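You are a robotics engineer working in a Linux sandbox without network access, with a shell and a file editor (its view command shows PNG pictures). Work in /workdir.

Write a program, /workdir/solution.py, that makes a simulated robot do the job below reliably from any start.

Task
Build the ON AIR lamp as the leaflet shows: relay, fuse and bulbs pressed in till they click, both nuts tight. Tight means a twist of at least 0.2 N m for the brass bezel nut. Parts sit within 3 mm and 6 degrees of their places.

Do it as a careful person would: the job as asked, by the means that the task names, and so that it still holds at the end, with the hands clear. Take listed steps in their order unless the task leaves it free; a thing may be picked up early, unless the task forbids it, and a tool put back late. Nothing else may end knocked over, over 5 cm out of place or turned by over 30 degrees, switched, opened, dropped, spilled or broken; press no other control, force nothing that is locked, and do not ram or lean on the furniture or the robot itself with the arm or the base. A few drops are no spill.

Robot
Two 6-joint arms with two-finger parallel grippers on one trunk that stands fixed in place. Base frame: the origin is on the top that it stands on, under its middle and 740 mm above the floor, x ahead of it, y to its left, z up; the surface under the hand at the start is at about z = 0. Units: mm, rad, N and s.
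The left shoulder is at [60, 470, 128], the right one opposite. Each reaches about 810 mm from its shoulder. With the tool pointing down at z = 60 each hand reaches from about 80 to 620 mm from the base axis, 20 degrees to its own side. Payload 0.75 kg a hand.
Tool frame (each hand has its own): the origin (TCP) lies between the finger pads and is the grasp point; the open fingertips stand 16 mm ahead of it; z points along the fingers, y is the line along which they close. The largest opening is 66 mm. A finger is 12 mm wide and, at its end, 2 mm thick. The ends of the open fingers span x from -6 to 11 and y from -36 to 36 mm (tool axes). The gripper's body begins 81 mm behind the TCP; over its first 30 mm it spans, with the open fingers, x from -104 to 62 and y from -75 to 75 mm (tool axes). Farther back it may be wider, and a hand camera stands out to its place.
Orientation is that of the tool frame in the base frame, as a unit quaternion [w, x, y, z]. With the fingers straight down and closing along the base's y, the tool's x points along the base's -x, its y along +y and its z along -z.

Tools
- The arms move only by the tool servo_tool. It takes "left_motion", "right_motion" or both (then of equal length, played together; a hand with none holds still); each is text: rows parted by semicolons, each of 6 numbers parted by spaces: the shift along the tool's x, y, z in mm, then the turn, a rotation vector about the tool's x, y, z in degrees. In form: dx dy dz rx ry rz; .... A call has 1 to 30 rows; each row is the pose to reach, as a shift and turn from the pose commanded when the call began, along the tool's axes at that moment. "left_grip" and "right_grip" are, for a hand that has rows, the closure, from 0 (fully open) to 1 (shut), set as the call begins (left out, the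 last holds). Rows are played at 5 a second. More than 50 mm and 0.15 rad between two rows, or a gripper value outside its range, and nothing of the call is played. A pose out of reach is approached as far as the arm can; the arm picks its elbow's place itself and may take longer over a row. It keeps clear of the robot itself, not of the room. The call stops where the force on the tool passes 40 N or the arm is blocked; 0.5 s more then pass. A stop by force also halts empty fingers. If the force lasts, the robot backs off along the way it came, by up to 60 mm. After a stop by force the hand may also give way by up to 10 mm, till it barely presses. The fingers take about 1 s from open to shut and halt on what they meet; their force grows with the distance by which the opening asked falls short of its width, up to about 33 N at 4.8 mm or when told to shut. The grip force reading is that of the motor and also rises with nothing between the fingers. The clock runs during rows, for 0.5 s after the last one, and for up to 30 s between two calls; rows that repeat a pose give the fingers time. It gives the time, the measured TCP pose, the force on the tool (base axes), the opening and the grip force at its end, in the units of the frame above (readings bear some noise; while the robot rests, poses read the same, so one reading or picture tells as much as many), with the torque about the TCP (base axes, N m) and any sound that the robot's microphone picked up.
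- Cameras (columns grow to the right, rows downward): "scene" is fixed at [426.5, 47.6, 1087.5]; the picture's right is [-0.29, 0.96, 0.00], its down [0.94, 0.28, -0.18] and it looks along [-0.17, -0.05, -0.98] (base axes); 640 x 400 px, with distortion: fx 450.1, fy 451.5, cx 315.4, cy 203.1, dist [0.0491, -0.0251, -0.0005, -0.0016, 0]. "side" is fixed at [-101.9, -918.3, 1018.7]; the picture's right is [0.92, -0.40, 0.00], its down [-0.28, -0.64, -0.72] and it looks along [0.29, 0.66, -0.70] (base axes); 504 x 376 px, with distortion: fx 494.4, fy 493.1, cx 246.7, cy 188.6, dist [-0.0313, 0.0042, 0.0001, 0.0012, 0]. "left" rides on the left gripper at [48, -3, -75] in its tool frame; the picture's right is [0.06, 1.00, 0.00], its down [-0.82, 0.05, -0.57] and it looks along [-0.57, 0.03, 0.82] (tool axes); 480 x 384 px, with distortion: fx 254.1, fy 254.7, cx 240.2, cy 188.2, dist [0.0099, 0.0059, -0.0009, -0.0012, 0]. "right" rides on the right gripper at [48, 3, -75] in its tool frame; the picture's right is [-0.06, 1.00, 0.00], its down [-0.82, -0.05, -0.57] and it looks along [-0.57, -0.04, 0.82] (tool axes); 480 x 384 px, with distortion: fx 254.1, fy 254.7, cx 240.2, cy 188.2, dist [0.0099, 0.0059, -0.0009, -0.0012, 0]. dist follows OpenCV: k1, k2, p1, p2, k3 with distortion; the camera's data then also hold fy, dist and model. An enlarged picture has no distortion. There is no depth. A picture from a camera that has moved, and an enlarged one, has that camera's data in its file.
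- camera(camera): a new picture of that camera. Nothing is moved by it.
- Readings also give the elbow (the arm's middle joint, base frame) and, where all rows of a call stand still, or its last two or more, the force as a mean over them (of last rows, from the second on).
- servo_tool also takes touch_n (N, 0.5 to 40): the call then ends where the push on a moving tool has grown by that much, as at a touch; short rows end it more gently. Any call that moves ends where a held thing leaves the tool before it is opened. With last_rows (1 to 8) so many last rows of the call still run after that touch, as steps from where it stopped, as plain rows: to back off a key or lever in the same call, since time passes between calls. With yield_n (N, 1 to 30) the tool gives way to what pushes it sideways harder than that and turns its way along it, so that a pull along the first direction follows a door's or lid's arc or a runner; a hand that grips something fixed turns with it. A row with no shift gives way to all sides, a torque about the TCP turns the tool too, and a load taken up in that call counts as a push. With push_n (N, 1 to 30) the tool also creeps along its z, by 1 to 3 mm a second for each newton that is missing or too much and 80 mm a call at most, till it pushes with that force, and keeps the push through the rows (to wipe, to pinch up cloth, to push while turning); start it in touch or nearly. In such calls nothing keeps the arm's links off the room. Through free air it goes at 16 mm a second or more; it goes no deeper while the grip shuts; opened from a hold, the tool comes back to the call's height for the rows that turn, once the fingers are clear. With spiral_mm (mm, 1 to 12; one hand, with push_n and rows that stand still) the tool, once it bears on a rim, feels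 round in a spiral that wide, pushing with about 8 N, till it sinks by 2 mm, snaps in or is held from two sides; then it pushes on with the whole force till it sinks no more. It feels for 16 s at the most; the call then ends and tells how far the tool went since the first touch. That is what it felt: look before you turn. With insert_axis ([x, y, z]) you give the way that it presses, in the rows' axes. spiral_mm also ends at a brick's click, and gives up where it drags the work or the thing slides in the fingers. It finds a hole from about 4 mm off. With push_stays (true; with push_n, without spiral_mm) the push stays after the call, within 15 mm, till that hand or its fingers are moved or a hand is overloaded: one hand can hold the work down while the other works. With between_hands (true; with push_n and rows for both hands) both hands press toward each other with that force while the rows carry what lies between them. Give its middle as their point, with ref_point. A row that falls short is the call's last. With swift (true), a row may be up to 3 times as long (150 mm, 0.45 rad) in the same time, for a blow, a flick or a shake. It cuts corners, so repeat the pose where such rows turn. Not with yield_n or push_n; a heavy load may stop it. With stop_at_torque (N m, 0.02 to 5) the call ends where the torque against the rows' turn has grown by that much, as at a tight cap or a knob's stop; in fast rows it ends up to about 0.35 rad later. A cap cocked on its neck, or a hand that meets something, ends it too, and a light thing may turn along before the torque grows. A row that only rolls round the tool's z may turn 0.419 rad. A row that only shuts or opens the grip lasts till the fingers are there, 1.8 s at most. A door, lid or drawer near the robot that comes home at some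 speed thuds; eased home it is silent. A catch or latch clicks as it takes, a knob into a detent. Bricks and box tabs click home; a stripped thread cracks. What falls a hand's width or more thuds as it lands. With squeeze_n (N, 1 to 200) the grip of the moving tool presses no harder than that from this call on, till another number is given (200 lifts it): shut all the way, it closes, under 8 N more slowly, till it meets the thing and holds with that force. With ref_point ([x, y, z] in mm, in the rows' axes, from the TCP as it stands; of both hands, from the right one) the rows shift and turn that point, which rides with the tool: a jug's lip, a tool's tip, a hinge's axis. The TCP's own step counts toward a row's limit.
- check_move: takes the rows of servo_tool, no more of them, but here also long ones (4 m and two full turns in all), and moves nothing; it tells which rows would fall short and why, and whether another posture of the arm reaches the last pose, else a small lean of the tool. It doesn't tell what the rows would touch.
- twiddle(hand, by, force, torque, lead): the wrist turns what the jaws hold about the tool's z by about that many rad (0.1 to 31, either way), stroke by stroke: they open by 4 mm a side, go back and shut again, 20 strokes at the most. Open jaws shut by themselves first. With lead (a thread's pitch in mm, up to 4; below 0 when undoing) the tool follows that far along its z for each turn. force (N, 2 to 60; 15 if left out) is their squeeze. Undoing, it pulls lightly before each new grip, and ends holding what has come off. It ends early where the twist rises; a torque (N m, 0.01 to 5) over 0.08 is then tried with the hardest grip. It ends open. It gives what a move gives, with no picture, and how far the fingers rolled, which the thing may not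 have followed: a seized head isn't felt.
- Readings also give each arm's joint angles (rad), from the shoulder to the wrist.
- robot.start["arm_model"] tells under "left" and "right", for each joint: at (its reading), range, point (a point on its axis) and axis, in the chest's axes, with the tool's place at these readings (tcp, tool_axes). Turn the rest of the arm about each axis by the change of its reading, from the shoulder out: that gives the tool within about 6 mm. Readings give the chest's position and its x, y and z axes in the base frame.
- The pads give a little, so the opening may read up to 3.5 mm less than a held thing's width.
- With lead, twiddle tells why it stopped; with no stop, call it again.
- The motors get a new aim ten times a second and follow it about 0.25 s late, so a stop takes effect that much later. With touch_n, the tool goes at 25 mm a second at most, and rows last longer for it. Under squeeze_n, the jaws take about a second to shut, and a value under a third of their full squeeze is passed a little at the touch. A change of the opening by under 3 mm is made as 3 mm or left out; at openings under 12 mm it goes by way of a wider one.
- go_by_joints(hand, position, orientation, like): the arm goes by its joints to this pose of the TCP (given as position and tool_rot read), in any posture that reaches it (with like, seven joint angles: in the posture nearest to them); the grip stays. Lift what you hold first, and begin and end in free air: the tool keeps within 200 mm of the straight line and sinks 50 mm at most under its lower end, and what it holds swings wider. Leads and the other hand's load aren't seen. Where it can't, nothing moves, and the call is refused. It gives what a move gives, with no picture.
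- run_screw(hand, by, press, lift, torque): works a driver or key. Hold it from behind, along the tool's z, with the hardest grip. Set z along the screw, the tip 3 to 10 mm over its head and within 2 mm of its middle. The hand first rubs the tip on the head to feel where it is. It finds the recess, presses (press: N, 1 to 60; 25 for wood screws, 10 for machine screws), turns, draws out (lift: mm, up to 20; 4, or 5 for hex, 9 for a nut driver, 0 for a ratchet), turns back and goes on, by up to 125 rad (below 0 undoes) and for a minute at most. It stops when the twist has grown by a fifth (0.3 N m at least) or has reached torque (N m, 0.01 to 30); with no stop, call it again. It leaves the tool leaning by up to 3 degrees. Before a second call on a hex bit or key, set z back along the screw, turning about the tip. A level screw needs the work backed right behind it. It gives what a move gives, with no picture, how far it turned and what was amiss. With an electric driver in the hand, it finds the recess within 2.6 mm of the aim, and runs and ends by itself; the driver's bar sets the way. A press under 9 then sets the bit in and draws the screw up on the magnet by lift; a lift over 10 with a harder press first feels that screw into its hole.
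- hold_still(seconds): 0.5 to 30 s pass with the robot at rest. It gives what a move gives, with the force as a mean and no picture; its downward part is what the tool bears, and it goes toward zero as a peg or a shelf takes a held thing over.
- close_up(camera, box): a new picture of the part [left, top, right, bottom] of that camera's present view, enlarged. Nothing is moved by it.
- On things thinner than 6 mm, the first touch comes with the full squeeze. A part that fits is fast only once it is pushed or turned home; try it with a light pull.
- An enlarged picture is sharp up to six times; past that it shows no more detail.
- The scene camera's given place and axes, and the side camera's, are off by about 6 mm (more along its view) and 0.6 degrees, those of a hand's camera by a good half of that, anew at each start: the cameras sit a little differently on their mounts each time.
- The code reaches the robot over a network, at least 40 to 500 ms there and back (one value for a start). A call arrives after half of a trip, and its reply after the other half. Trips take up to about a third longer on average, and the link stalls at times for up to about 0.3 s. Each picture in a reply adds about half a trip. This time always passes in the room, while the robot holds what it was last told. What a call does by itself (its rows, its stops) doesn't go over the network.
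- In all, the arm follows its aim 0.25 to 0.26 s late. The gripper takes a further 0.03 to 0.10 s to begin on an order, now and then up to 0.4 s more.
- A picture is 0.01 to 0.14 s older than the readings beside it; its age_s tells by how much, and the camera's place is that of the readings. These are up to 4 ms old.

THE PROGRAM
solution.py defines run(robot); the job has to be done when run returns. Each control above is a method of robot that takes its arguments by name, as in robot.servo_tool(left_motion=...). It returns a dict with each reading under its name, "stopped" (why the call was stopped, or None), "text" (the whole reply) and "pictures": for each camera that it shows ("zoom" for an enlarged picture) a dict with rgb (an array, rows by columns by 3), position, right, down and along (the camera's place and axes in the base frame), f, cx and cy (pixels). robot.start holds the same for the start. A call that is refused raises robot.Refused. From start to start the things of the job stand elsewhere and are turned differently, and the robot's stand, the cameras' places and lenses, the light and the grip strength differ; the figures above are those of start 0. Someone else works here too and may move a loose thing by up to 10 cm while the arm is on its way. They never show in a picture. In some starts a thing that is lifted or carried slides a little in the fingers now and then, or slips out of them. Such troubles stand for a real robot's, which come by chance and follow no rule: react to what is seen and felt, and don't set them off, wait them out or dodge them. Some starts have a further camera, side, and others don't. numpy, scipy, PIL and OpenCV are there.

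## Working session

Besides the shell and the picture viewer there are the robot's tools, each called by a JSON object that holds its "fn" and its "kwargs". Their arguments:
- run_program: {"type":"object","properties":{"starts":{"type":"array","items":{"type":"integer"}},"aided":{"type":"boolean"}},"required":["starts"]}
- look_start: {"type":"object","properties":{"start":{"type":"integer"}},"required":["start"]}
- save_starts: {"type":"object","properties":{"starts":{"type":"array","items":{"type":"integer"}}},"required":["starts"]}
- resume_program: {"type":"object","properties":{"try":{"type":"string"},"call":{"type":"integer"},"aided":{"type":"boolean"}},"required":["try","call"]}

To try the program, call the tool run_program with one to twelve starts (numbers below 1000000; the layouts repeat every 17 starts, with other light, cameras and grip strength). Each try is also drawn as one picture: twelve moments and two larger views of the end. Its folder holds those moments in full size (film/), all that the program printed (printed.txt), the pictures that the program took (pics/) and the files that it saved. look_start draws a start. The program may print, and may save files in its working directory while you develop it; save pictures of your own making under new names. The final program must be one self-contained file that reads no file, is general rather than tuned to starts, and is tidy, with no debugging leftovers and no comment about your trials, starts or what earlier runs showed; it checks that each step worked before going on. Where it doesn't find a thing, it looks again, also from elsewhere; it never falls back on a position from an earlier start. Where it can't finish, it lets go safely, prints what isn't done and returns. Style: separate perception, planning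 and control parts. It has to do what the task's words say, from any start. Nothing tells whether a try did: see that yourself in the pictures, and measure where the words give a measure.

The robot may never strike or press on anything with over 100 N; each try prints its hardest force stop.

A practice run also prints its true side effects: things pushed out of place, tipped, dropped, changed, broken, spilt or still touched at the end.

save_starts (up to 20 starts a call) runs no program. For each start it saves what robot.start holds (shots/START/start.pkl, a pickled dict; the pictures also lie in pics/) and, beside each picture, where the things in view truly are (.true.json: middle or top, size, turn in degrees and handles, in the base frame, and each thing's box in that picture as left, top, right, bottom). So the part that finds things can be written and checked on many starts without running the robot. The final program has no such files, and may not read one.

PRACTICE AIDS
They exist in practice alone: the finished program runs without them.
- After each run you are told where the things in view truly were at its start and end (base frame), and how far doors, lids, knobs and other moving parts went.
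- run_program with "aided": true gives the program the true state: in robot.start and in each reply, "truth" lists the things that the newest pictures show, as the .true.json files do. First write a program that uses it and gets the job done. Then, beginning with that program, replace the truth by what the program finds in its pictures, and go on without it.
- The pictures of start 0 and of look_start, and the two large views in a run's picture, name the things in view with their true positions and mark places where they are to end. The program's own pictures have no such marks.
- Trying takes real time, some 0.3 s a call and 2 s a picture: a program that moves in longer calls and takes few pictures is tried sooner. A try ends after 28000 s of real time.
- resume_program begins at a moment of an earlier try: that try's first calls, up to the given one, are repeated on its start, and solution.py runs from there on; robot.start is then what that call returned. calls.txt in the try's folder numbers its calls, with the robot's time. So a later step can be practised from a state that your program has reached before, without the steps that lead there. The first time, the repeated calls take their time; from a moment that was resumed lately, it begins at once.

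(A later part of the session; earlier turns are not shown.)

{"fn": "run_program", "kwargs": {"starts": [325,326,327,328,329,330,331,332,333,334,335,336]}}

```text
start 325: the program ran to its end; ended at 1983 s after 974 calls; force stops 0; side effects: none; picture: runs/062_start325/film.png
truly, at the start (base frame, mm): white reflector grid middle [370.0, -65.0, 32.0], turned -90.0 degrees; red letter lens middle [269.0, -392.0, 21.0], turned -108.0 degrees; red letter lens middle [153.0, -226.0, 11.0], turned 171.0 degrees; red letter lens middle [172.0, 202.0, 17.0], turned -177.0 degrees; red letter lens middle [425.0, 352.0, 17.0], turned 66.0 degrees; red letter lens middle [288.0, 238.0, 21.0], turned 121.0 degrees; black lamp bezel middle [463.0, -65.0, 22.0], turned -90.0 degrees; blue tally relay middle [474.0, 215.0, 19.0], turned 177.0 degrees; orange fuse carrier middle [384.0, -290.0, 17.0], turned -148.0 degrees; push-in bulb middle [359.0, 241.0, 19.0], turned -92.0 degrees; push-in bulb middle [301.0, 161.0, 19.0], turned 17.0 degrees; push-in bulb middle [306.0, 364.0, 9.0], turned 145.0 degrees; push-in bulb middle [460.0, -291.0, 19.0], turned -57.0 degrees; push-in bulb middle [488.0, -462.0, 19.0], turned -148.0 degrees; brass bezel nut middle [404.0, -374.0, 17.0], turned -95.0 degrees; brass bezel nut middle [317.0, -297.0, 17.0], turned 134.0 degrees
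truly, at the end (base frame, mm): white reflector grid middle [255.0, -65.0, 48.0], turned -90.0 degrees; red letter lens middle [256.0, 55.0, 71.0], turned 89.0 degrees; red letter lens middle [256.0, 8.0, 71.0], turned -91.0 degrees; red letter lens middle [255.0, -88.0, 71.0], turned -90.0 degrees; red letter lens middle [255.0, -136.0, 71.0], turned -90.0 degrees; red letter lens middle [255.0, -184.0, 71.0], turned -90.0 degrees; black lamp bezel middle [256.0, -65.0, 73.0], turned -90.0 degrees; blue tally relay middle [268.0, -41.0, 35.0], turned 89.0 degrees; orange fuse carrier middle [242.0, -40.0, 32.0], turned -161.0 degrees; push-in bulb middle [257.0, 8.0, 37.0], turned -174.0 degrees; push-in bulb middle [255.0, -184.0, 37.0], turned 135.0 degrees; push-in bulb middle [257.0, 56.0, 37.0], turned -62.0 degrees; push-in bulb middle [256.0, -88.0, 37.0], turned 178.0 degrees; push-in bulb middle [256.0, -136.0, 37.0], turned 163.0 degrees; brass bezel nut middle [255.0, -222.0, 83.0], turned -75.0 degrees; brass bezel nut middle [257.0, 94.0, 83.0], turned 98.0 degrees
Setback: the bulb has been moved.
The lamp is built.

start 326: the program ran to its end; ended at 1985 s after 1069 calls; force stops 0; side effects: none; picture: runs/062_start326/film.png
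truly, at the start (base frame, mm): white reflector grid middle [370.0, 35.0, 32.0], turned -90.0 degrees; red letter lens middle [172.0, -74.0, 17.0], turned 174.0 degrees; red letter lens middle [175.0, -313.0, 18.0], turned -178.0 degrees; red letter lens middle [292.0, 301.0, 21.0], turned 107.0 degrees; red letter lens middle [423.0, 493.0, 11.0], turned 113.0 degrees; red letter lens middle [193.0, 373.0, 21.0], turned -112.0 degrees; black lamp bezel middle [463.0, 35.0, 22.0], turned -90.0 degrees; blue tally relay middle [348.0, 401.0, 19.0], turned 179.0 degrees; orange fuse carrier middle [358.0, -237.0, 17.0], turned -102.0 degrees; push-in bulb middle [425.0, 431.0, 19.0], turned -53.0 degrees; push-in bulb middle [490.0, 354.0, 19.0], turned 43.0 degrees; push-in bulb middle [383.0, 335.0, 19.0], turned 121.0 degrees; push-in bulb middle [495.0, -336.0, 19.0], turned -25.0 degrees; push-in bulb middle [420.0, -193.0, 19.0], turned 168.0 degrees; brass bezel nut middle [402.0, -360.0, 17.0], turned 30.0 degrees; brass bezel nut middle [398.0, -239.0, 17.0], turned -155.0 degrees
truly, at the end (base frame, mm): white reflector grid middle [268.0, 17.0, 48.0], turned -95.0 degrees; red letter lens middle [279.0, 136.0, 71.0], turned 84.0 degrees; red letter lens middle [274.0, 89.0, 71.0], turned 85.0 degrees; red letter lens middle [265.0, -7.0, 71.0], turned -95.0 degrees; red letter lens middle [260.0, -54.0, 71.0], turned 85.0 degrees; red letter lens middle [256.0, -102.0, 71.0], turned -95.0 degrees; black lamp bezel middle [268.0, 16.0, 73.0], turned -96.0 degrees; blue tally relay middle [282.0, 40.0, 35.0], turned 84.0 degrees; push-in bulb middle [279.0, 136.0, 37.0], turned 160.0 degrees; push-in bulb middle [275.0, 88.0, 37.0], turned -169.0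 degrees; push-in bulb middle [265.0, -7.0, 37.0], turned 179.0 degrees; push-in bulb middle [256.0, -103.0, 37.0], turned 157.0 degrees; brass bezel nut middle [252.0, -140.0, 83.0], turned 24.0 degrees; brass bezel nut middle [283.0, 174.0, 83.0], turned -84.0 degrees; teal t-shirt middle [319.0, -534.0, 36.0], its own corners (two of the hem, then the upper outer ends) [[395.0, -537.0, 1.0], [312.0, -563.0, 2.0], [292.0, -445.0, 10.0], [374.0, -600.0, 1.0]], the middle of its top edge [236.0, -476.0, 2.0], 17% lying open
Setback: the bulb is not in the fingers as it was taken.
Setback: the arm was stopped: stopped in row 6 (left hand): the held thing left the tool; the commanded pose is now the measured one.
Setback: the nut is not between the fingers.
The lamp is built.

start 327: the program ran to its end; ended at 1940 s after 1031 calls; force stops 0; side effects: none; picture: runs/062_start327/film.png
truly, at the start (base frame, mm): white reflector grid middle [370.0, 35.0, 32.0], turned -90.0 degrees; red letter lens middle [170.0, -351.0, 17.0], turned 115.0 degrees; red letter lens middle [285.0, -207.0, 21.0], turned -153.0 degrees; red letter lens middle [265.0, 297.0, 21.0], turned 158.0 degrees; red letter lens middle [330.0, 477.0, 11.0], turned 65.0 degrees; red letter lens middle [165.0, 224.0, 16.0], turned 170.0 degrees; black lamp bezel middle [463.0, 35.0, 22.0], turned -90.0 degrees; blue tally relay middle [424.0, 263.0, 19.0], turned -129.0 degrees; orange fuse carrier middle [428.0, -194.0, 17.0], turned 167.0 degrees; push-in bulb middle [363.0, 370.0, 19.0], turned 19.0 degrees; push-in bulb middle [502.0, 443.0, 14.0], turned 77.0 degrees; push-in bulb middle [402.0, 314.0, 19.0], turned -63.0 degrees; push-in bulb middle [495.0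, -249.0, 19.0], turned -169.0 degrees; push-in bulb middle [416.0, -300.0, 19.0], turned -120.0 degrees; brass bezel nut middle [382.0, -341.0, 17.0], turned -72.0 degrees; brass bezel nut middle [493.0, -297.0, 17.0], turned -37.0 degrees
truly, at the end (base frame, mm): white reflector grid middle [254.0, 33.0, 48.0], turned -90.0 degrees; red letter lens middle [255.0, 153.0, 71.0], turned -90.0 degrees; red letter lens middle [255.0, 105.0, 71.0], turned 90.0 degrees; red letter lens middle [255.0, 8.0, 71.0], turned -90.0 degrees; red letter lens middle [254.0, -40.0, 71.0], turned -90.0 degrees; red letter lens middle [254.0, -87.0, 71.0], turned -90.0 degrees; black lamp bezel middle [256.0, 32.0, 73.0], turned -90.0 degrees; orange fuse carrier middle [241.0, 56.0, 32.0], turned 80.0 degrees; push-in bulb middle [255.0, 104.0, 37.0], turned -178.0 degrees; push-in bulb middle [255.0, 152.0, 37.0], turned 179.0 degrees; push-in bulb middle [255.0, 8.0, 37.0], turned 134.0 degrees; push-in bulb middle [254.0, -40.0, 37.0], turned 163.0 degrees; push-in bulb middle [254.0, -88.0, 37.0], turned -157.0 degrees; brass bezel nut middle [254.0, -126.0, 83.0], turned -67.0 degrees; brass bezel nut middle [255.0, 190.0, 83.0], turned -83.0 degrees; teal t-shirt middle [319.0, -534.0, 36.0], its own corners (two of the hem, then the upper outer ends) [[395.0, -537.0, 1.0], [312.0, -563.0, 2.0], [291.0, -445.0, 10.0], [374.0, -600.0, 1.0]], the middle of its top edge [236.0, -476.0, 2.0], 17% lying open
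Setback: the fuse is not where it was seen.
The lamp is built.

start 328: the program ran to its end; ended at 1889 s after 1100 calls; force stops 0; side effects: none; picture: runs/062_start328/film.png
truly, at the start (base frame, mm): white reflector grid middle [351.0, 68.0, 32.0], turned -87.0 degrees; red letter lens middle [224.0, -324.0, 21.0], turned -166.0 degrees; red letter lens middle [152.0, -80.0, 15.0], turned 50.0 degrees; red letter lens middle [173.0, 256.0, 17.0], turned -179.0 degrees; red letter lens middle [251.0, 353.0, 21.0], turned 8.0 degrees; black lamp bezel middle [463.0, 35.0, 22.0], turned -90.0 degrees; blue tally relay middle [330.0, 457.0, 9.0], turned 88.0 degrees; orange fuse carrier middle [469.0, -182.0, 17.0], turned 172.0 degrees; push-in bulb middle [350.0, 374.0, 19.0], turned -104.0 degrees; push-in bulb middle [310.0, 355.0, 19.0], turned -165.0 degrees; push-in bulb middle [383.0, 381.0, 19.0], turned 177.0 degrees; push-in bulb middle [427.0, -171.0, 19.0], turned -103.0 degrees; push-in bulb middle [403.0, -264.0, 19.0], turned -97.0 degrees; brass bezel nut middle [504.0, -234.0, 17.0], turned -103.0 degrees; brass bezel nut middle [417.0, -374.0, 10.0], turned -160.0 degrees; green parts board middle [345.0, 35.0, 12.0], turned -90.0 degrees
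truly, at the end (base frame, mm): white reflector grid middle [256.0, 36.0, 48.0], turned -89.0 degrees; red letter lens middle [255.0, 156.0, 71.0], turned 90.0 degrees; red letter lens middle [255.0, 108.0, 71.0], turned -90.0 degrees; red letter lens middle [256.0, 12.0, 71.0], turned -89.0 degrees; red letter lens middle [256.0, -36.0, 71.0], turned 91.0 degrees; red letter lens middle [257.0, -85.0, 71.0], turned -89.0 degrees; black lamp bezel middle [256.0, 35.0, 73.0], turned -90.0 degrees; blue tally relay middle [268.0, 60.0, 35.0], turned 91.0 degrees; orange fuse carrier middle [242.0, 59.0, 32.0], turned 164.0 degrees; push-in bulb middle [256.0, 107.0, 37.0], turned -164.0 degrees; push-in bulb middle [257.0, 11.0, 37.0], turned -134.0 degrees; push-in bulb middle [256.0, 155.0, 37.0], turned -103.0 degrees; push-in bulb middle [257.0, -37.0, 37.0], turned -145.0 degrees; push-in bulb middle [258.0, -85.0, 37.0], turned 152.0 degrees; brass bezel nut middle [255.0, 193.0, 83.0], turned -155.0 degrees; brass bezel nut middle [258.0, -123.0, 83.0], turned 118.0 degrees
Setback: the fingers missed the lens I.
The lamp is built.

start 329: the program ran to its end; ended at 2283 s after 1095 calls; force stops 0; side effects: none; picture: runs/062_start329/film.png
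truly, at the start (base frame, mm): white reflector grid middle [370.0, 35.0, 32.0], turned -90.0 degrees; red letter lens middle [269.0, -357.0, 21.0], turned -87.0 degrees; red letter lens middle [220.0, -221.0, 21.0], turned -76.0 degrees; red letter lens middle [153.0, 253.0, 11.0], turned 12.0 degrees; red letter lens middle [391.0, 405.0, 21.0], turned -120.0 degrees; red letter lens middle [200.0, 403.0, 21.0], turned 74.0 degrees; black lamp bezel middle [463.0, 35.0, 22.0], turned -90.0 degrees; blue tally relay middle [372.0, 304.0, 19.0], turned 83.0 degrees; orange fuse carrier middle [433.0, -172.0, 17.0], turned -117.0 degrees; push-in bulb middle [460.0, 467.0, 9.0], turned -73.0 degrees; push-in bulb middle [305.0, 276.0, 19.0], turned -142.0 degrees; push-in bulb middle [434.0, 266.0, 18.0], turned -146.0 degrees; push-in bulb middle [485.0, -167.0, 19.0], turned -110.0 degrees; push-in bulb middle [324.0, -298.0, 19.0], turned -101.0 degrees; brass bezel nut middle [514.0, -293.0, 9.0], turned 107.0 degrees; brass bezel nut middle [390.0, -354.0, 17.0], turned 159.0 degrees
truly, at the end (base frame, mm): white reflector grid middle [256.0, 35.0, 48.0], turned -90.0 degrees; red letter lens middle [256.0, 155.0, 71.0], turned -90.0 degrees; red letter lens middle [256.0, 107.0, 71.0], turned -90.0 degrees; red letter lens middle [256.0, 10.0, 71.0], turned -90.0 degrees; red letter lens middle [256.0, -38.0, 71.0], turned 90.0 degrees; red letter lens middle [255.0, -85.0, 71.0], turned -91.0 degrees; black lamp bezel middle [255.0, 35.0, 73.0], turned -90.0 degrees; blue tally relay middle [268.0, 58.0, 35.0], turned 90.0 degrees; push-in bulb middle [256.0, 154.0, 37.0], turned -119.0 degrees; push-in bulb middle [256.0, 106.0, 37.0], turned 180.0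 degrees; push-in bulb middle [255.0, 10.0, 37.0], turned 141.0 degrees; push-in bulb middle [255.0, -38.0, 37.0], turned -178.0 degrees; push-in bulb middle [255.0, -86.0, 37.0], turned -179.0 degrees; brass bezel nut middle [256.0, 192.0, 83.0], turned 104.0 degrees; brass bezel nut middle [255.0, -124.0, 83.0], turned 131.0 degrees; teal t-shirt middle [319.0, -534.0, 36.0], its own corners (two of the hem, then the upper outer ends) [[395.0, -537.0, 1.0], [312.0, -563.0, 2.0], [292.0, -445.0, 10.0], [374.0, -600.0, 1.0]], the middle of its top edge [236.0, -476.0, 2.0], 17% lying open
Setback: the arm was stopped: stopped in row 6 (left hand): the held thing left the tool; the commanded pose is now the measured one.
The lamp is built.

start 330: the program ran to its end; ended at 1901 s after 1034 calls; force stops 0; side effects: none; picture: runs/062_start330/film.png
truly, at the start (base frame, mm): white reflector grid middle [370.0, 35.0, 32.0], turned -90.0 degrees; red letter lens middle [152.0, -309.0, 11.0], turned 7.0 degrees; red letter lens middle [147.0, -78.0, 11.0], turned 53.0 degrees; red letter lens middle [286.0, 331.0, 21.0], turned 123.0 degrees; red letter lens middle [417.0, 492.0, 11.0], turned -71.0 degrees; red letter lens middle [147.0, 340.0, 11.0], turned 81.0 degrees; black lamp bezel middle [463.0, 35.0, 22.0], turned -90.0 degrees; blue tally relay middle [336.0, 262.0, 19.0], turned 123.0 degrees; orange fuse carrier middle [473.0, -158.0, 17.0], turned -18.0 degrees; push-in bulb middle [493.0, 279.0, 19.0], turned -81.0 degrees; push-in bulb middle [491.0, 323.0, 19.0], turned -96.0 degrees; push-in bulb middle [416.0, 253.0, 19.0], turned -137.0 degrees; push-in bulb middle [361.0, -220.0, 19.0], turned -90.0 degrees; push-in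 bulb middle [392.0, -291.0, 19.0], turned 163.0 degrees; brass bezel nut middle [489.0, -210.0, 17.0], turned 42.0 degrees; brass bezel nut middle [494.0, -328.0, 17.0], turned -156.0 degrees
truly, at the end (base frame, mm): white reflector grid middle [257.0, 34.0, 48.0], turned -90.0 degrees; red letter lens middle [257.0, 155.0, 71.0], turned -90.0 degrees; red letter lens middle [256.0, 106.0, 71.0], turned 90.0 degrees; red letter lens middle [256.0, 11.0, 71.0], turned -90.0 degrees; red letter lens middle [257.0, -38.0, 71.0], turned -90.0 degrees; red letter lens middle [256.0, -86.0, 71.0], turned -90.0 degrees; black lamp bezel middle [255.0, 35.0, 73.0], turned -90.0 degrees; blue tally relay middle [268.0, 59.0, 35.0], turned 91.0 degrees; orange fuse carrier middle [242.0, 59.0, 32.0], turned 157.0 degrees; push-in bulb middle [256.0, 107.0, 37.0], turned 164.0 degrees; push-in bulb middle [256.0, 11.0, 37.0], turned -166.0 degrees; push-in bulb middle [256.0, -37.0, 37.0], turned 133.0 degrees; push-in bulb middle [256.0, -85.0, 37.0], turned -147.0 degrees; brass bezel nut middle [256.0, 193.0, 83.0], turned -3.0 degrees; brass bezel nut middle [256.0, -123.0, 83.0], turned 176.0 degrees; teal t-shirt middle [319.0, -534.0, 36.0], its own corners (two of the hem, then the upper outer ends) [[395.0, -537.0, 1.0], [312.0, -563.0, 2.0], [292.0, -445.0, 10.0], [374.0, -600.0, 1.0]], the middle of its top edge [236.0, -476.0, 2.0], 17% lying open
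Setback: the arm was stopped: stopped in row 19 (left hand): the held thing left the tool; the commanded pose is now the measured one.
The lamp is built.

start 331: the program ran to its end; ended at 2345 s after 1051 calls; force stops 0; side effects: none; picture: runs/062_start331/film.png
truly, at the start (base frame, mm): white reflector grid middle [362.0, 44.0, 32.0], turned -90.0 degrees; red letter lens middle [169.0, -288.0, 17.0], turned -23.0 degrees; red letter lens middle [283.0, -371.0, 19.0], turned 160.0 degrees; red letter lens middle [221.0, 305.0, 21.0], turned 2.0 degrees; red letter lens middle [306.0, 288.0, 21.0], turned 17.0 degrees; red letter lens middle [245.0, 375.0, 21.0], turned -90.0 degrees; black lamp bezel middle [463.0, 35.0, 22.0], turned -90.0 degrees; blue tally relay middle [511.0, 394.0, 17.0], turned 74.0 degrees; orange fuse carrier middle [461.0, -197.0, 17.0], turned -121.0 degrees; push-in bulb middle [346.0, 460.0, 8.0], turned 61.0 degrees; push-in bulb middle [375.0, 402.0, 19.0], turned -116.0 degrees; push-in bulb middle [448.0, 472.0, 9.0], turned 113.0 degrees; push-in bulb middle [451.0, -251.0, 30.0], turned 101.0 degrees; push-in bulb middle [340.0, -153.0, 19.0], turned 173.0 degrees; brass bezel nut middle [389.0, -177.0, 17.0], turned -18.0 degrees; brass bezel nut middle [404.0, -239.0, 17.0], turned -9.0 degrees
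truly, at the end (base frame, mm): white reflector grid middle [257.0, 35.0, 48.0], turned -90.0 degrees; red letter lens middle [258.0, 154.0, 71.0], turned -90.0 degrees; red letter lens middle [258.0, 107.0, 71.0], turned 90.0 degrees; red letter lens middle [257.0, 10.0, 71.0], turned -90.0 degrees; red letter lens middle [257.0, -38.0, 71.0], turned 90.0 degrees; red letter lens middle [257.0, -85.0, 71.0], turned -90.0 degrees; black lamp bezel middle [257.0, 35.0, 73.0], turned -90.0 degrees; blue tally relay middle [270.0, 59.0, 35.0], turned 90.0 degrees; orange fuse carrier middle [244.0, 59.0, 32.0], turned -123.0 degrees; push-in bulb middle [258.0, 155.0, 37.0], turned 2.0 degrees; push-in bulb middle [257.0, 11.0, 37.0], turned 134.0 degrees; push-in bulb middle [258.0, 107.0, 37.0], turned -163.0 degrees; push-in bulb middle [257.0, -85.0, 37.0], turned 160.0 degrees; push-in bulb middle [257.0, -37.0, 37.0], turned -135.0 degrees; brass bezel nut middle [258.0, 193.0, 83.0], turned -53.0 degrees; brass bezel nut middle [257.0, -123.0, 83.0], turned -79.0 degrees
Setback: the bulb has been moved.
The lamp is built.

start 332: the program ran to its end; ended at 2094 s after 1067 calls; force stops 0; side effects: none; picture: runs/062_start332/film.png
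truly, at the start (base frame, mm): white reflector grid middle [370.0, 35.0, 32.0], turned -90.0 degrees; red letter lens middle [229.0, -375.0, 18.0], turned -167.0 degrees; red letter lens middle [165.0, -115.0, 16.0], turned -170.0 degrees; red letter lens middle [210.0, 270.0, 21.0], turned 23.0 degrees; red letter lens middle [448.0, 481.0, 11.0], turned -133.0 degrees; red letter lens middle [273.0, 364.0, 21.0], turned -69.0 degrees; black lamp bezel middle [463.0, 35.0, 22.0], turned -90.0 degrees; blue tally relay middle [367.0, 299.0, 19.0], turned -99.0 degrees; orange fuse carrier middle [406.0, -171.0, 17.0], turned -39.0 degrees; push-in bulb middle [388.0, 388.0, 19.0], turned -126.0 degrees; push-in bulb middle [492.0, 334.0, 19.0], turned 152.0 degrees; push-in bulb middle [374.0, 459.0, 9.0], turned -133.0 degrees; push-in bulb middle [337.0, -203.0, 19.0], turned 84.0 degrees; push-in bulb middle [329.0, -288.0, 19.0], turned -42.0 degrees; brass bezel nut middle [487.0, -190.0, 17.0], turned -131.0 degrees; brass bezel nut middle [402.0, -284.0, 17.0], turned 145.0 degrees
truly, at the end (base frame, mm): white reflector grid middle [252.0, 35.0, 48.0], turned -90.0 degrees; red letter lens middle [252.0, 155.0, 71.0], turned 90.0 degrees; red letter lens middle [252.0, 107.0, 71.0], turned 89.0 degrees; red letter lens middle [252.0, 11.0, 71.0], turned -90.0 degrees; red letter lens middle [252.0, -37.0, 71.0], turned 90.0 degrees; red letter lens middle [250.0, -85.0, 71.0], turned -90.0 degrees; black lamp bezel middle [252.0, 35.0, 73.0], turned -91.0 degrees; orange fuse carrier middle [238.0, 60.0, 32.0], turned -143.0 degrees; push-in bulb middle [253.0, 108.0, 37.0], turned 163.0 degrees; push-in bulb middle [253.0, 156.0, 37.0], turned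 -161.0 degrees; push-in bulb middle [252.0, -36.0, 37.0], turned -135.0 degrees; push-in bulb middle [251.0, -84.0, 37.0], turned 110.0 degrees; brass bezel nut middle [253.0, 194.0, 83.0], turned -69.0 degrees; brass bezel nut middle [251.0, -122.0, 83.0], turned 147.0 degrees; teal t-shirt middle [319.0, -534.0, 36.0], its own corners (two of the hem, then the upper outer ends) [[395.0, -537.0, 1.0], [312.0, -563.0, 2.0], [291.0, -445.0, 10.0], [374.0, -600.0, 1.0]], the middle of its top edge [236.0, -476.0, 2.0], 17% lying open
The lamp is built.

start 333: the program ran to its end; ended at 656 s after 261 calls; force stops 0; side effects: none; picture: runs/062_start333/film.png
truly, at the start (base frame, mm): white reflector grid middle [370.0, 35.0, 32.0], turned -90.0 degrees; red letter lens middle [187.0, -345.0, 21.0], turned -64.0 degrees; red letter lens middle [153.0, -179.0, 15.0], turned 142.0 degrees; red letter lens middle [283.0, 289.0, 21.0], turned -176.0 degrees; red letter lens middle [509.0, 445.0, 18.0], turned 139.0 degrees; red letter lens middle [157.0, 285.0, 16.0], turned 111.0 degrees; black lamp bezel middle [463.0, 35.0, 22.0], turned -90.0 degrees; blue tally relay middle [308.0, 473.0, 9.0], turned -178.0 degrees; orange fuse carrier middle [533.0, -363.0, 7.0], turned 60.0 degrees; push-in bulb middle [402.0, 334.0, 19.0], turned 65.0 degrees; push-in bulb middle [303.0, 424.0, 19.0], turned 12.0 degrees; push-in bulb middle [395.0, 476.0, 9.0], turned 110.0 degrees; push-in bulb middle [383.0, -263.0, 19.0], turned -31.0 degrees; push-in bulb middle [376.0, -157.0, 19.0], turned 81.0 degrees; brass bezel nut middle [377.0, -215.0, 17.0], turned 86.0 degrees; brass bezel nut middle [338.0, -256.0, 17.0], turned -96.0 degrees
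truly, at the end (base frame, mm): white reflector grid middle [370.0, 35.0, 32.0], turned -90.0 degrees; red letter lens middle [187.0, -345.0, 21.0], turned -64.0 degrees; red letter lens middle [152.0, -178.0, 15.0], turned 142.0 degrees; red letter lens middle [283.0, 289.0, 21.0], turned -176.0 degrees; red letter lens middle [509.0, 445.0, 18.0], turned 139.0 degrees; red letter lens middle [157.0, 285.0, 16.0], turned 111.0 degrees; black lamp bezel middle [463.0, 35.0, 22.0], turned -90.0 degrees; blue tally relay middle [220.0, 471.0, 9.0], turned -177.0 degrees; orange fuse carrier middle [246.0, 59.0, 32.0], turned -70.0 degrees; push-in bulb middle [402.0, 335.0, 19.0], turned 65.0 degrees; push-in bulb middle [303.0, 424.0, 19.0], turned 12.0 degrees; push-in bulb middle [395.0, 476.0, 9.0], turned 110.0 degrees; push-in bulb middle [383.0, -263.0, 19.0], turned -31.0 degrees; push-in bulb middle [376.0, -157.0, 19.0], turned 81.0 degrees; brass bezel nut middle [377.0, -215.0, 17.0], turned 86.0 degrees; brass bezel nut middle [338.0, -256.0, 17.0], turned -96.0 degrees
Setback: the relay is not where it was seen.
Setback: the relay cannot be taken where it lies.
Setback: the relay cannot be taken where it lies.
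Setback: the relay cannot be taken where it lies.
Setback: the relay cannot be taken where it lies.
Setback: the relay cannot be taken where it lies.
Setback: the relay cannot be taken where it lies.
Not done: relay, bulb, bulb, bulb, bulb, bulb, grid, lens A, lens N, lens I, lens O, lens R, bezel, nut, nut.

start 334: the program ran to its end; ended at 2405 s after 1239 calls; force stops 0; side effects: none; picture: runs/062_start334/film.png
truly, at the start (base frame, mm): white reflector grid middle [370.0, 35.0, 32.0], turned -90.0 degrees; red letter lens middle [167.0, -253.0, 17.0], turned -36.0 degrees; red letter lens middle [189.0, -334.0, 21.0], turned 116.0 degrees; red letter lens middle [157.0, 276.0, 13.0], turned -92.0 degrees; red letter lens middle [321.0, 443.0, 19.0], turned -18.0 degrees; red letter lens middle [214.0, 381.0, 21.0], turned 28.0 degrees; black lamp bezel middle [463.0, 35.0, 22.0], turned -90.0 degrees; blue tally relay middle [441.0, 254.0, 19.0], turned -152.0 degrees; orange fuse carrier middle [380.0, -314.0, 17.0], turned 132.0 degrees; push-in bulb middle [480.0, 392.0, 19.0], turned 46.0 degrees; push-in bulb middle [459.0, 468.0, 9.0], turned -148.0 degrees; push-in bulb middle [391.0, 378.0, 19.0], turned -36.0 degrees; push-in bulb middle [490.0, -331.0, 19.0], turned -129.0 degrees; push-in bulb middle [305.0, -269.0, 19.0], turned -21.0 degrees; brass bezel nut middle [411.0, -244.0, 17.0], turned -152.0 degrees; brass bezel nut middle [499.0, -239.0, 17.0], turned -136.0 degrees
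truly, at the end (base frame, mm): white reflector grid middle [255.0, 35.0, 48.0], turned -90.0 degrees; red letter lens middle [254.0, 155.0, 71.0], turned -90.0 degrees; red letter lens middle [255.0, 107.0, 71.0], turned -90.0 degrees; red letter lens middle [255.0, 11.0, 71.0], turned -90.0 degrees; red letter lens middle [255.0, -37.0, 71.0], turned -90.0 degrees; red letter lens middle [255.0, -85.0, 71.0], turned -90.0 degrees; black lamp bezel middle [256.0, 35.0, 73.0], turned -90.0 degrees; blue tally relay middle [267.0, 59.0, 35.0], turned 91.0 degrees; orange fuse carrier middle [241.0, 59.0, 32.0], turned -122.0 degrees; push-in bulb middle [255.0, 107.0, 37.0], turned -180.0 degrees; push-in bulb middle [255.0, 155.0, 37.0], turned -165.0 degrees; push-in bulb middle [256.0, -85.0, 37.0], turned 156.0 degrees; push-in bulb middle [256.0, -37.0, 37.0], turned -167.0 degrees; push-in bulb middle [255.0, 11.0, 37.0], turned -165.0 degrees; brass bezel nut middle [256.0, -123.0, 83.0], turned -149.0 degrees; brass bezel nut middle [255.0, 193.0, 83.0], turned 154.0 degrees
Setback: the relay is not where it was seen.
Setback: the relay has moved.
Setback: the relay has moved.
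Setback: the relay has moved.
Setback: the grid has been moved.
The lamp is built.

start 335: the program ran to its end; ended at 2019 s after 1037 calls; force stops 0; side effects: none; picture: runs/062_start335/film.png
truly, at the start (base frame, mm): white reflector grid middle [370.0, 35.0, 32.0], turned -90.0 degrees; red letter lens middle [214.0, -341.0, 21.0], turned -44.0 degrees; red letter lens middle [178.0, -212.0, 19.0], turned 24.0 degrees; red letter lens middle [219.0, 272.0, 21.0], turned -57.0 degrees; red letter lens middle [389.0, 379.0, 21.0], turned 9.0 degrees; red letter lens middle [263.0, 361.0, 21.0], turned 16.0 degrees; black lamp bezel middle [463.0, 35.0, 22.0], turned -90.0 degrees; blue tally relay middle [480.0, 239.0, 19.0], turned -9.0 degrees; orange fuse carrier middle [305.0, -205.0, 17.0], turned 176.0 degrees; push-in bulb middle [445.0, 345.0, 35.0], turned 119.0 degrees; push-in bulb middle [334.0, 264.0, 19.0], turned -82.0 degrees; push-in bulb middle [454.0, 481.0, 9.0], turned -130.0 degrees; push-in bulb middle [497.0, -351.0, 19.0], turned -63.0 degrees; push-in bulb middle [450.0, -358.0, 19.0], turned 154.0 degrees; brass bezel nut middle [503.0, -207.0, 17.0], turned 138.0 degrees; brass bezel nut middle [364.0, -339.0, 17.0], turned 54.0 degrees
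truly, at the end (base frame, mm): white reflector grid middle [255.0, 35.0, 48.0], turned -90.0 degrees; red letter lens middle [255.0, 155.0, 71.0], turned -90.0 degrees; red letter lens middle [255.0, 107.0, 71.0], turned -90.0 degrees; red letter lens middle [254.0, 10.0, 71.0], turned -90.0 degrees; red letter lens middle [254.0, -37.0, 71.0], turned 90.0 degrees; red letter lens middle [254.0, -85.0, 71.0], turned -90.0 degrees; black lamp bezel middle [255.0, 34.0, 73.0], turned -90.0 degrees; blue tally relay middle [268.0, 59.0, 35.0], turned 89.0 degrees; orange fuse carrier middle [242.0, 59.0, 32.0], turned -147.0 degrees; push-in bulb middle [256.0, 107.0, 37.0], turned 74.0 degrees; push-in bulb middle [256.0, 11.0, 37.0], turned -165.0 degrees; push-in bulb middle [256.0, 155.0, 37.0], turned -121.0 degrees; push-in bulb middle [255.0, -37.0, 37.0], turned -165.0 degrees; push-in bulb middle [255.0, -85.0, 37.0], turned -165.0 degrees; brass bezel nut middle [256.0, 193.0, 83.0], turned 66.0 degrees; brass bezel nut middle [255.0, -123.0, 83.0], turned -169.0 degrees
The lamp is built.

start 336: the program ran to its end; ended at 1844 s after 1017 calls; force stops 0; side effects: none; picture: runs/062_start336/film.png
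truly, at the start (base frame, mm): white reflector grid middle [370.0, 35.0, 32.0], turned -90.0 degrees; red letter lens middle [253.0, -223.0, 21.0], turned 67.0 degrees; red letter lens middle [229.0, -376.0, 18.0], turned 165.0 degrees; red letter lens middle [264.0, 278.0, 21.0], turned -45.0 degrees; red letter lens middle [345.0, 431.0, 21.0], turned 170.0 degrees; red letter lens middle [145.0, 224.0, 11.0], turned 76.0 degrees; black lamp bezel middle [463.0, 35.0, 22.0], turned -90.0 degrees; blue tally relay middle [427.0, 473.0, 9.0], turned 110.0 degrees; orange fuse carrier middle [336.0, -311.0, 17.0], turned 62.0 degrees; push-in bulb middle [334.0, 363.0, 19.0], turned 59.0 degrees; push-in bulb middle [380.0, 239.0, 19.0], turned 153.0 degrees; push-in bulb middle [484.0, 262.0, 19.0], turned 65.0 degrees; push-in bulb middle [317.0, -179.0, 19.0], turned 176.0 degrees; push-in bulb middle [351.0, -407.0, 8.0], turned 96.0 degrees; brass bezel nut middle [388.0, -199.0, 17.0], turned -150.0 degrees; brass bezel nut middle [296.0, -358.0, 17.0], turned 21.0 degrees
truly, at the end (base frame, mm): white reflector grid middle [255.0, 35.0, 48.0], turned -91.0 degrees; red letter lens middle [256.0, 155.0, 71.0], turned 89.0 degrees; red letter lens middle [255.0, 107.0, 71.0], turned 89.0 degrees; red letter lens middle [255.0, 11.0, 71.0], turned -91.0 degrees; red letter lens middle [254.0, -37.0, 71.0], turned -91.0 degrees; red letter lens middle [254.0, -85.0, 71.0], turned -91.0 degrees; black lamp bezel middle [256.0, 34.0, 73.0], turned -91.0 degrees; blue tally relay middle [267.0, 58.0, 35.0], turned 89.0 degrees; orange fuse carrier middle [241.0, 59.0, 32.0], turned 177.0 degrees; push-in bulb middle [257.0, 155.0, 37.0], turned -165.0 degrees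; push-in bulb middle [255.0, 11.0, 37.0], turned -127.0 degrees; push-in bulb middle [256.0, 107.0, 37.0], turned -166.0 degrees; push-in bulb middle [254.0, -37.0, 37.0], turned -133.0 degrees; push-in bulb middle [254.0, -85.0, 37.0], turned -46.0 degrees; brass bezel nut middle [257.0, 193.0, 83.0], turned -156.0 degrees; brass bezel nut middle [253.0, -123.0, 83.0], turned -10.0 degrees
Setback: the lens O has been moved.
The lamp is built.
```

```bash
cd /workdir; cmp solution.py /tmp/sol_062.py && echo same; for s in 326 329 330 333 334; do echo == $s; cat runs/062_start$s/printed.txt | cut -c1-160; done
```

```text
same
== 326
Setback: the bulb is not in the fingers as it was taken.
Setback: the arm was stopped: stopped in row 6 (left hand): the held thing left the tool; the commanded pose is now the measured one.
Setback: the nut is not between the fingers.
The lamp is built.
== 329
Setback: the arm was stopped: stopped in row 6 (left hand): the held thing left the tool; the commanded pose is now the measured one.
The lamp is built.
== 330
Setback: the arm was stopped: stopped in row 19 (left hand): the held thing left the tool; the commanded pose is now the measured one.
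The lamp is built.
== 333
Setback: the relay is not where it was seen.
Setback: the relay cannot be taken where it lies.
Setback: the relay cannot be taken where it lies.
Setback: the relay cannot be taken where it lies.
Setback: the relay cannot be taken where it lies.
Setback: the relay cannot be taken where it lies.
Setback: the relay cannot be taken where it lies.
Not done: relay, bulb, bulb, bulb, bulb, bulb, grid, lens A, lens N, lens I, lens O, lens R, bezel, nut, nut.
== 334
Setback: the relay is not where it was seen.
Setback: the relay has moved.
Setback: the relay has moved.
Setback: the relay has moved.
Setback: the grid has been moved.
The lamp is built.
```

View /workdir/runs/062_start333/film.png

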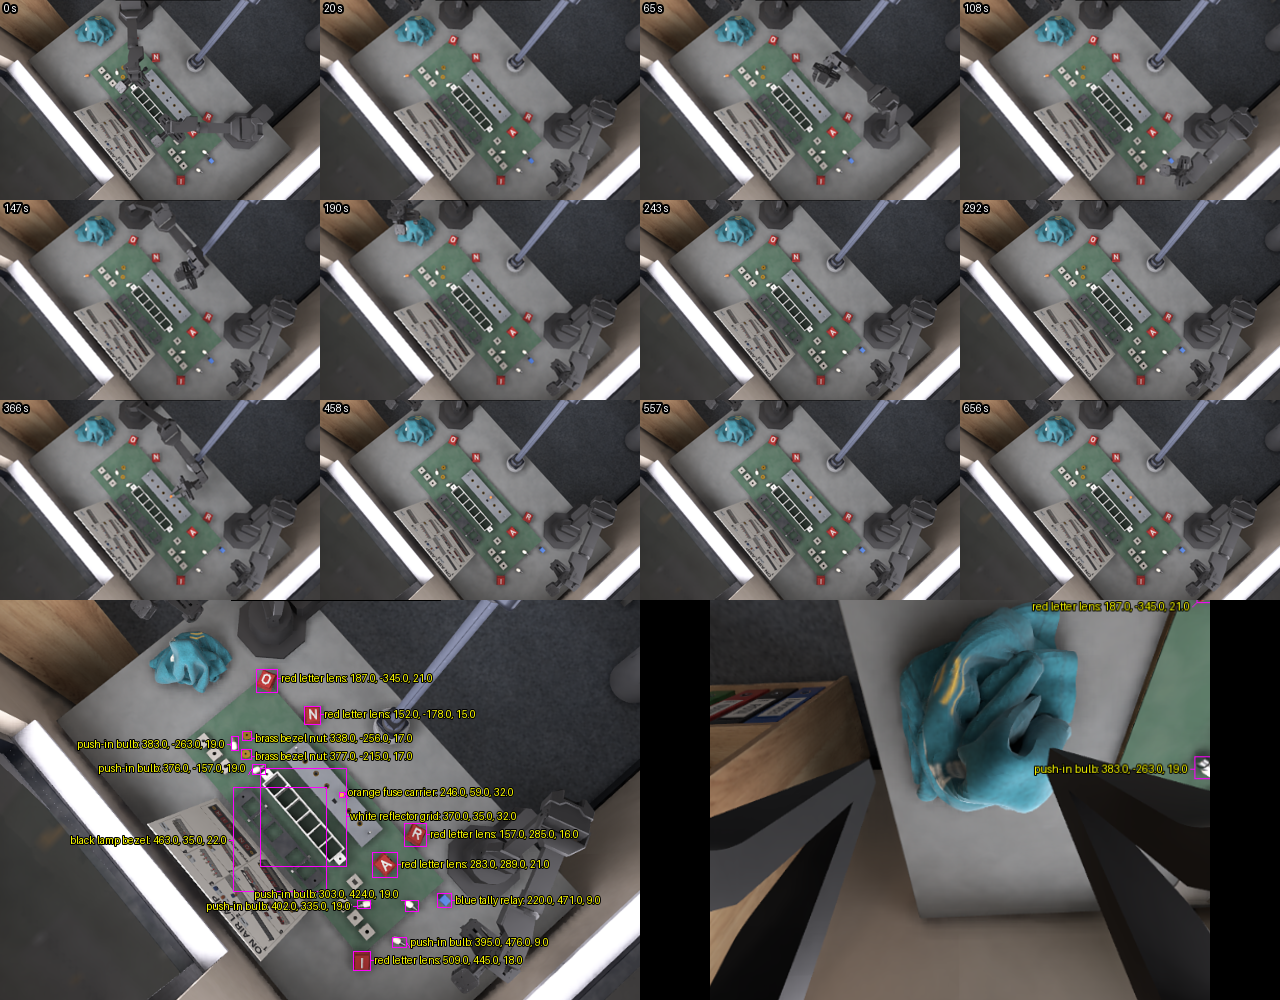

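View /workdir/runs/062_start326/film.png

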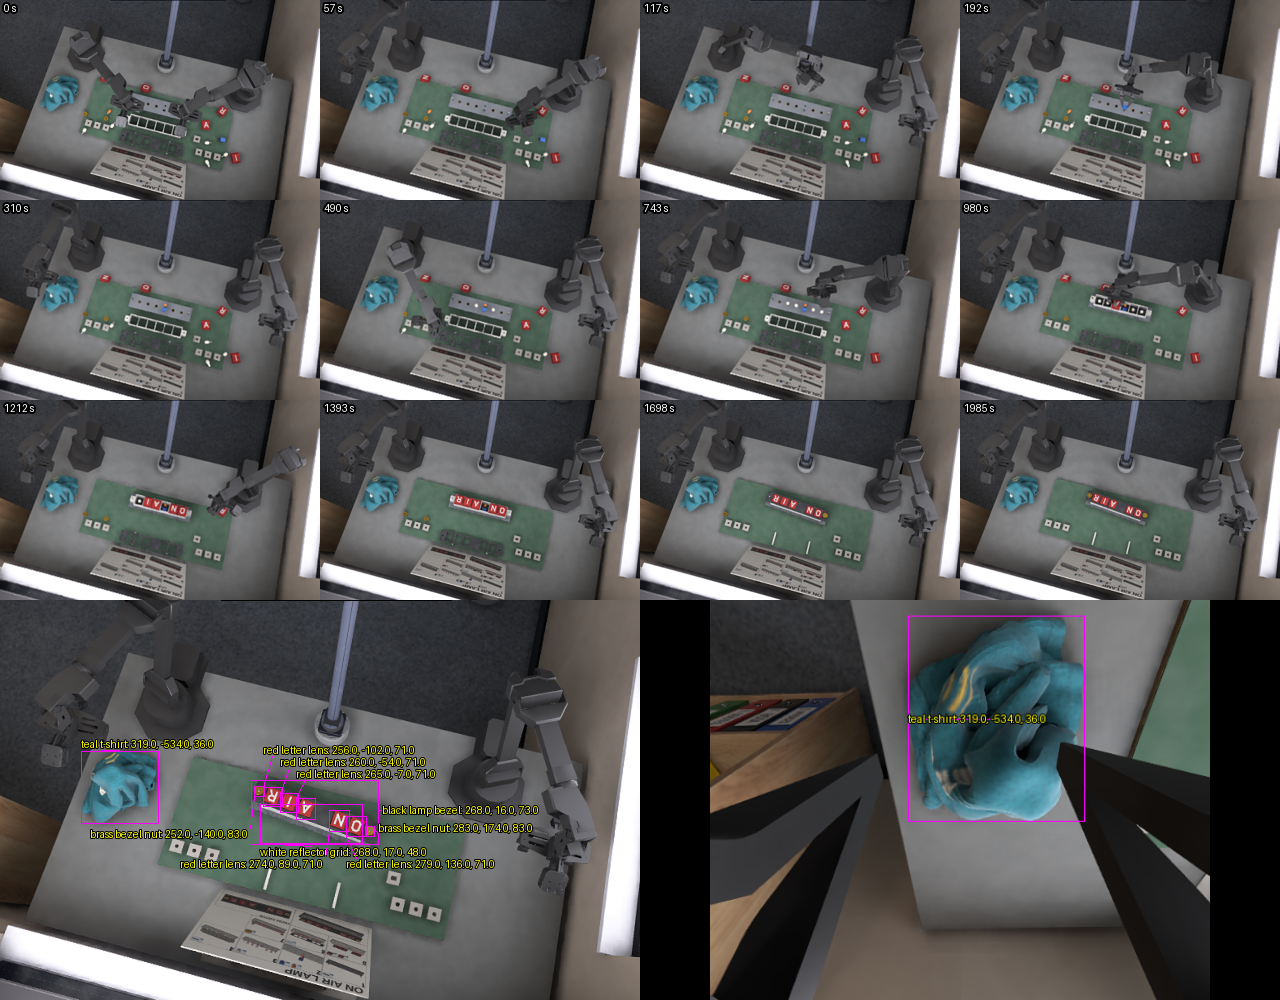

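{"fn": "save_starts", "kwargs": {"starts": [333]}}

```text
shots/333: start.pkl, pics/000_scene.true.json, pics/000_right.true.json, pics/000_left.true.json, pics/000_side.true.json
```

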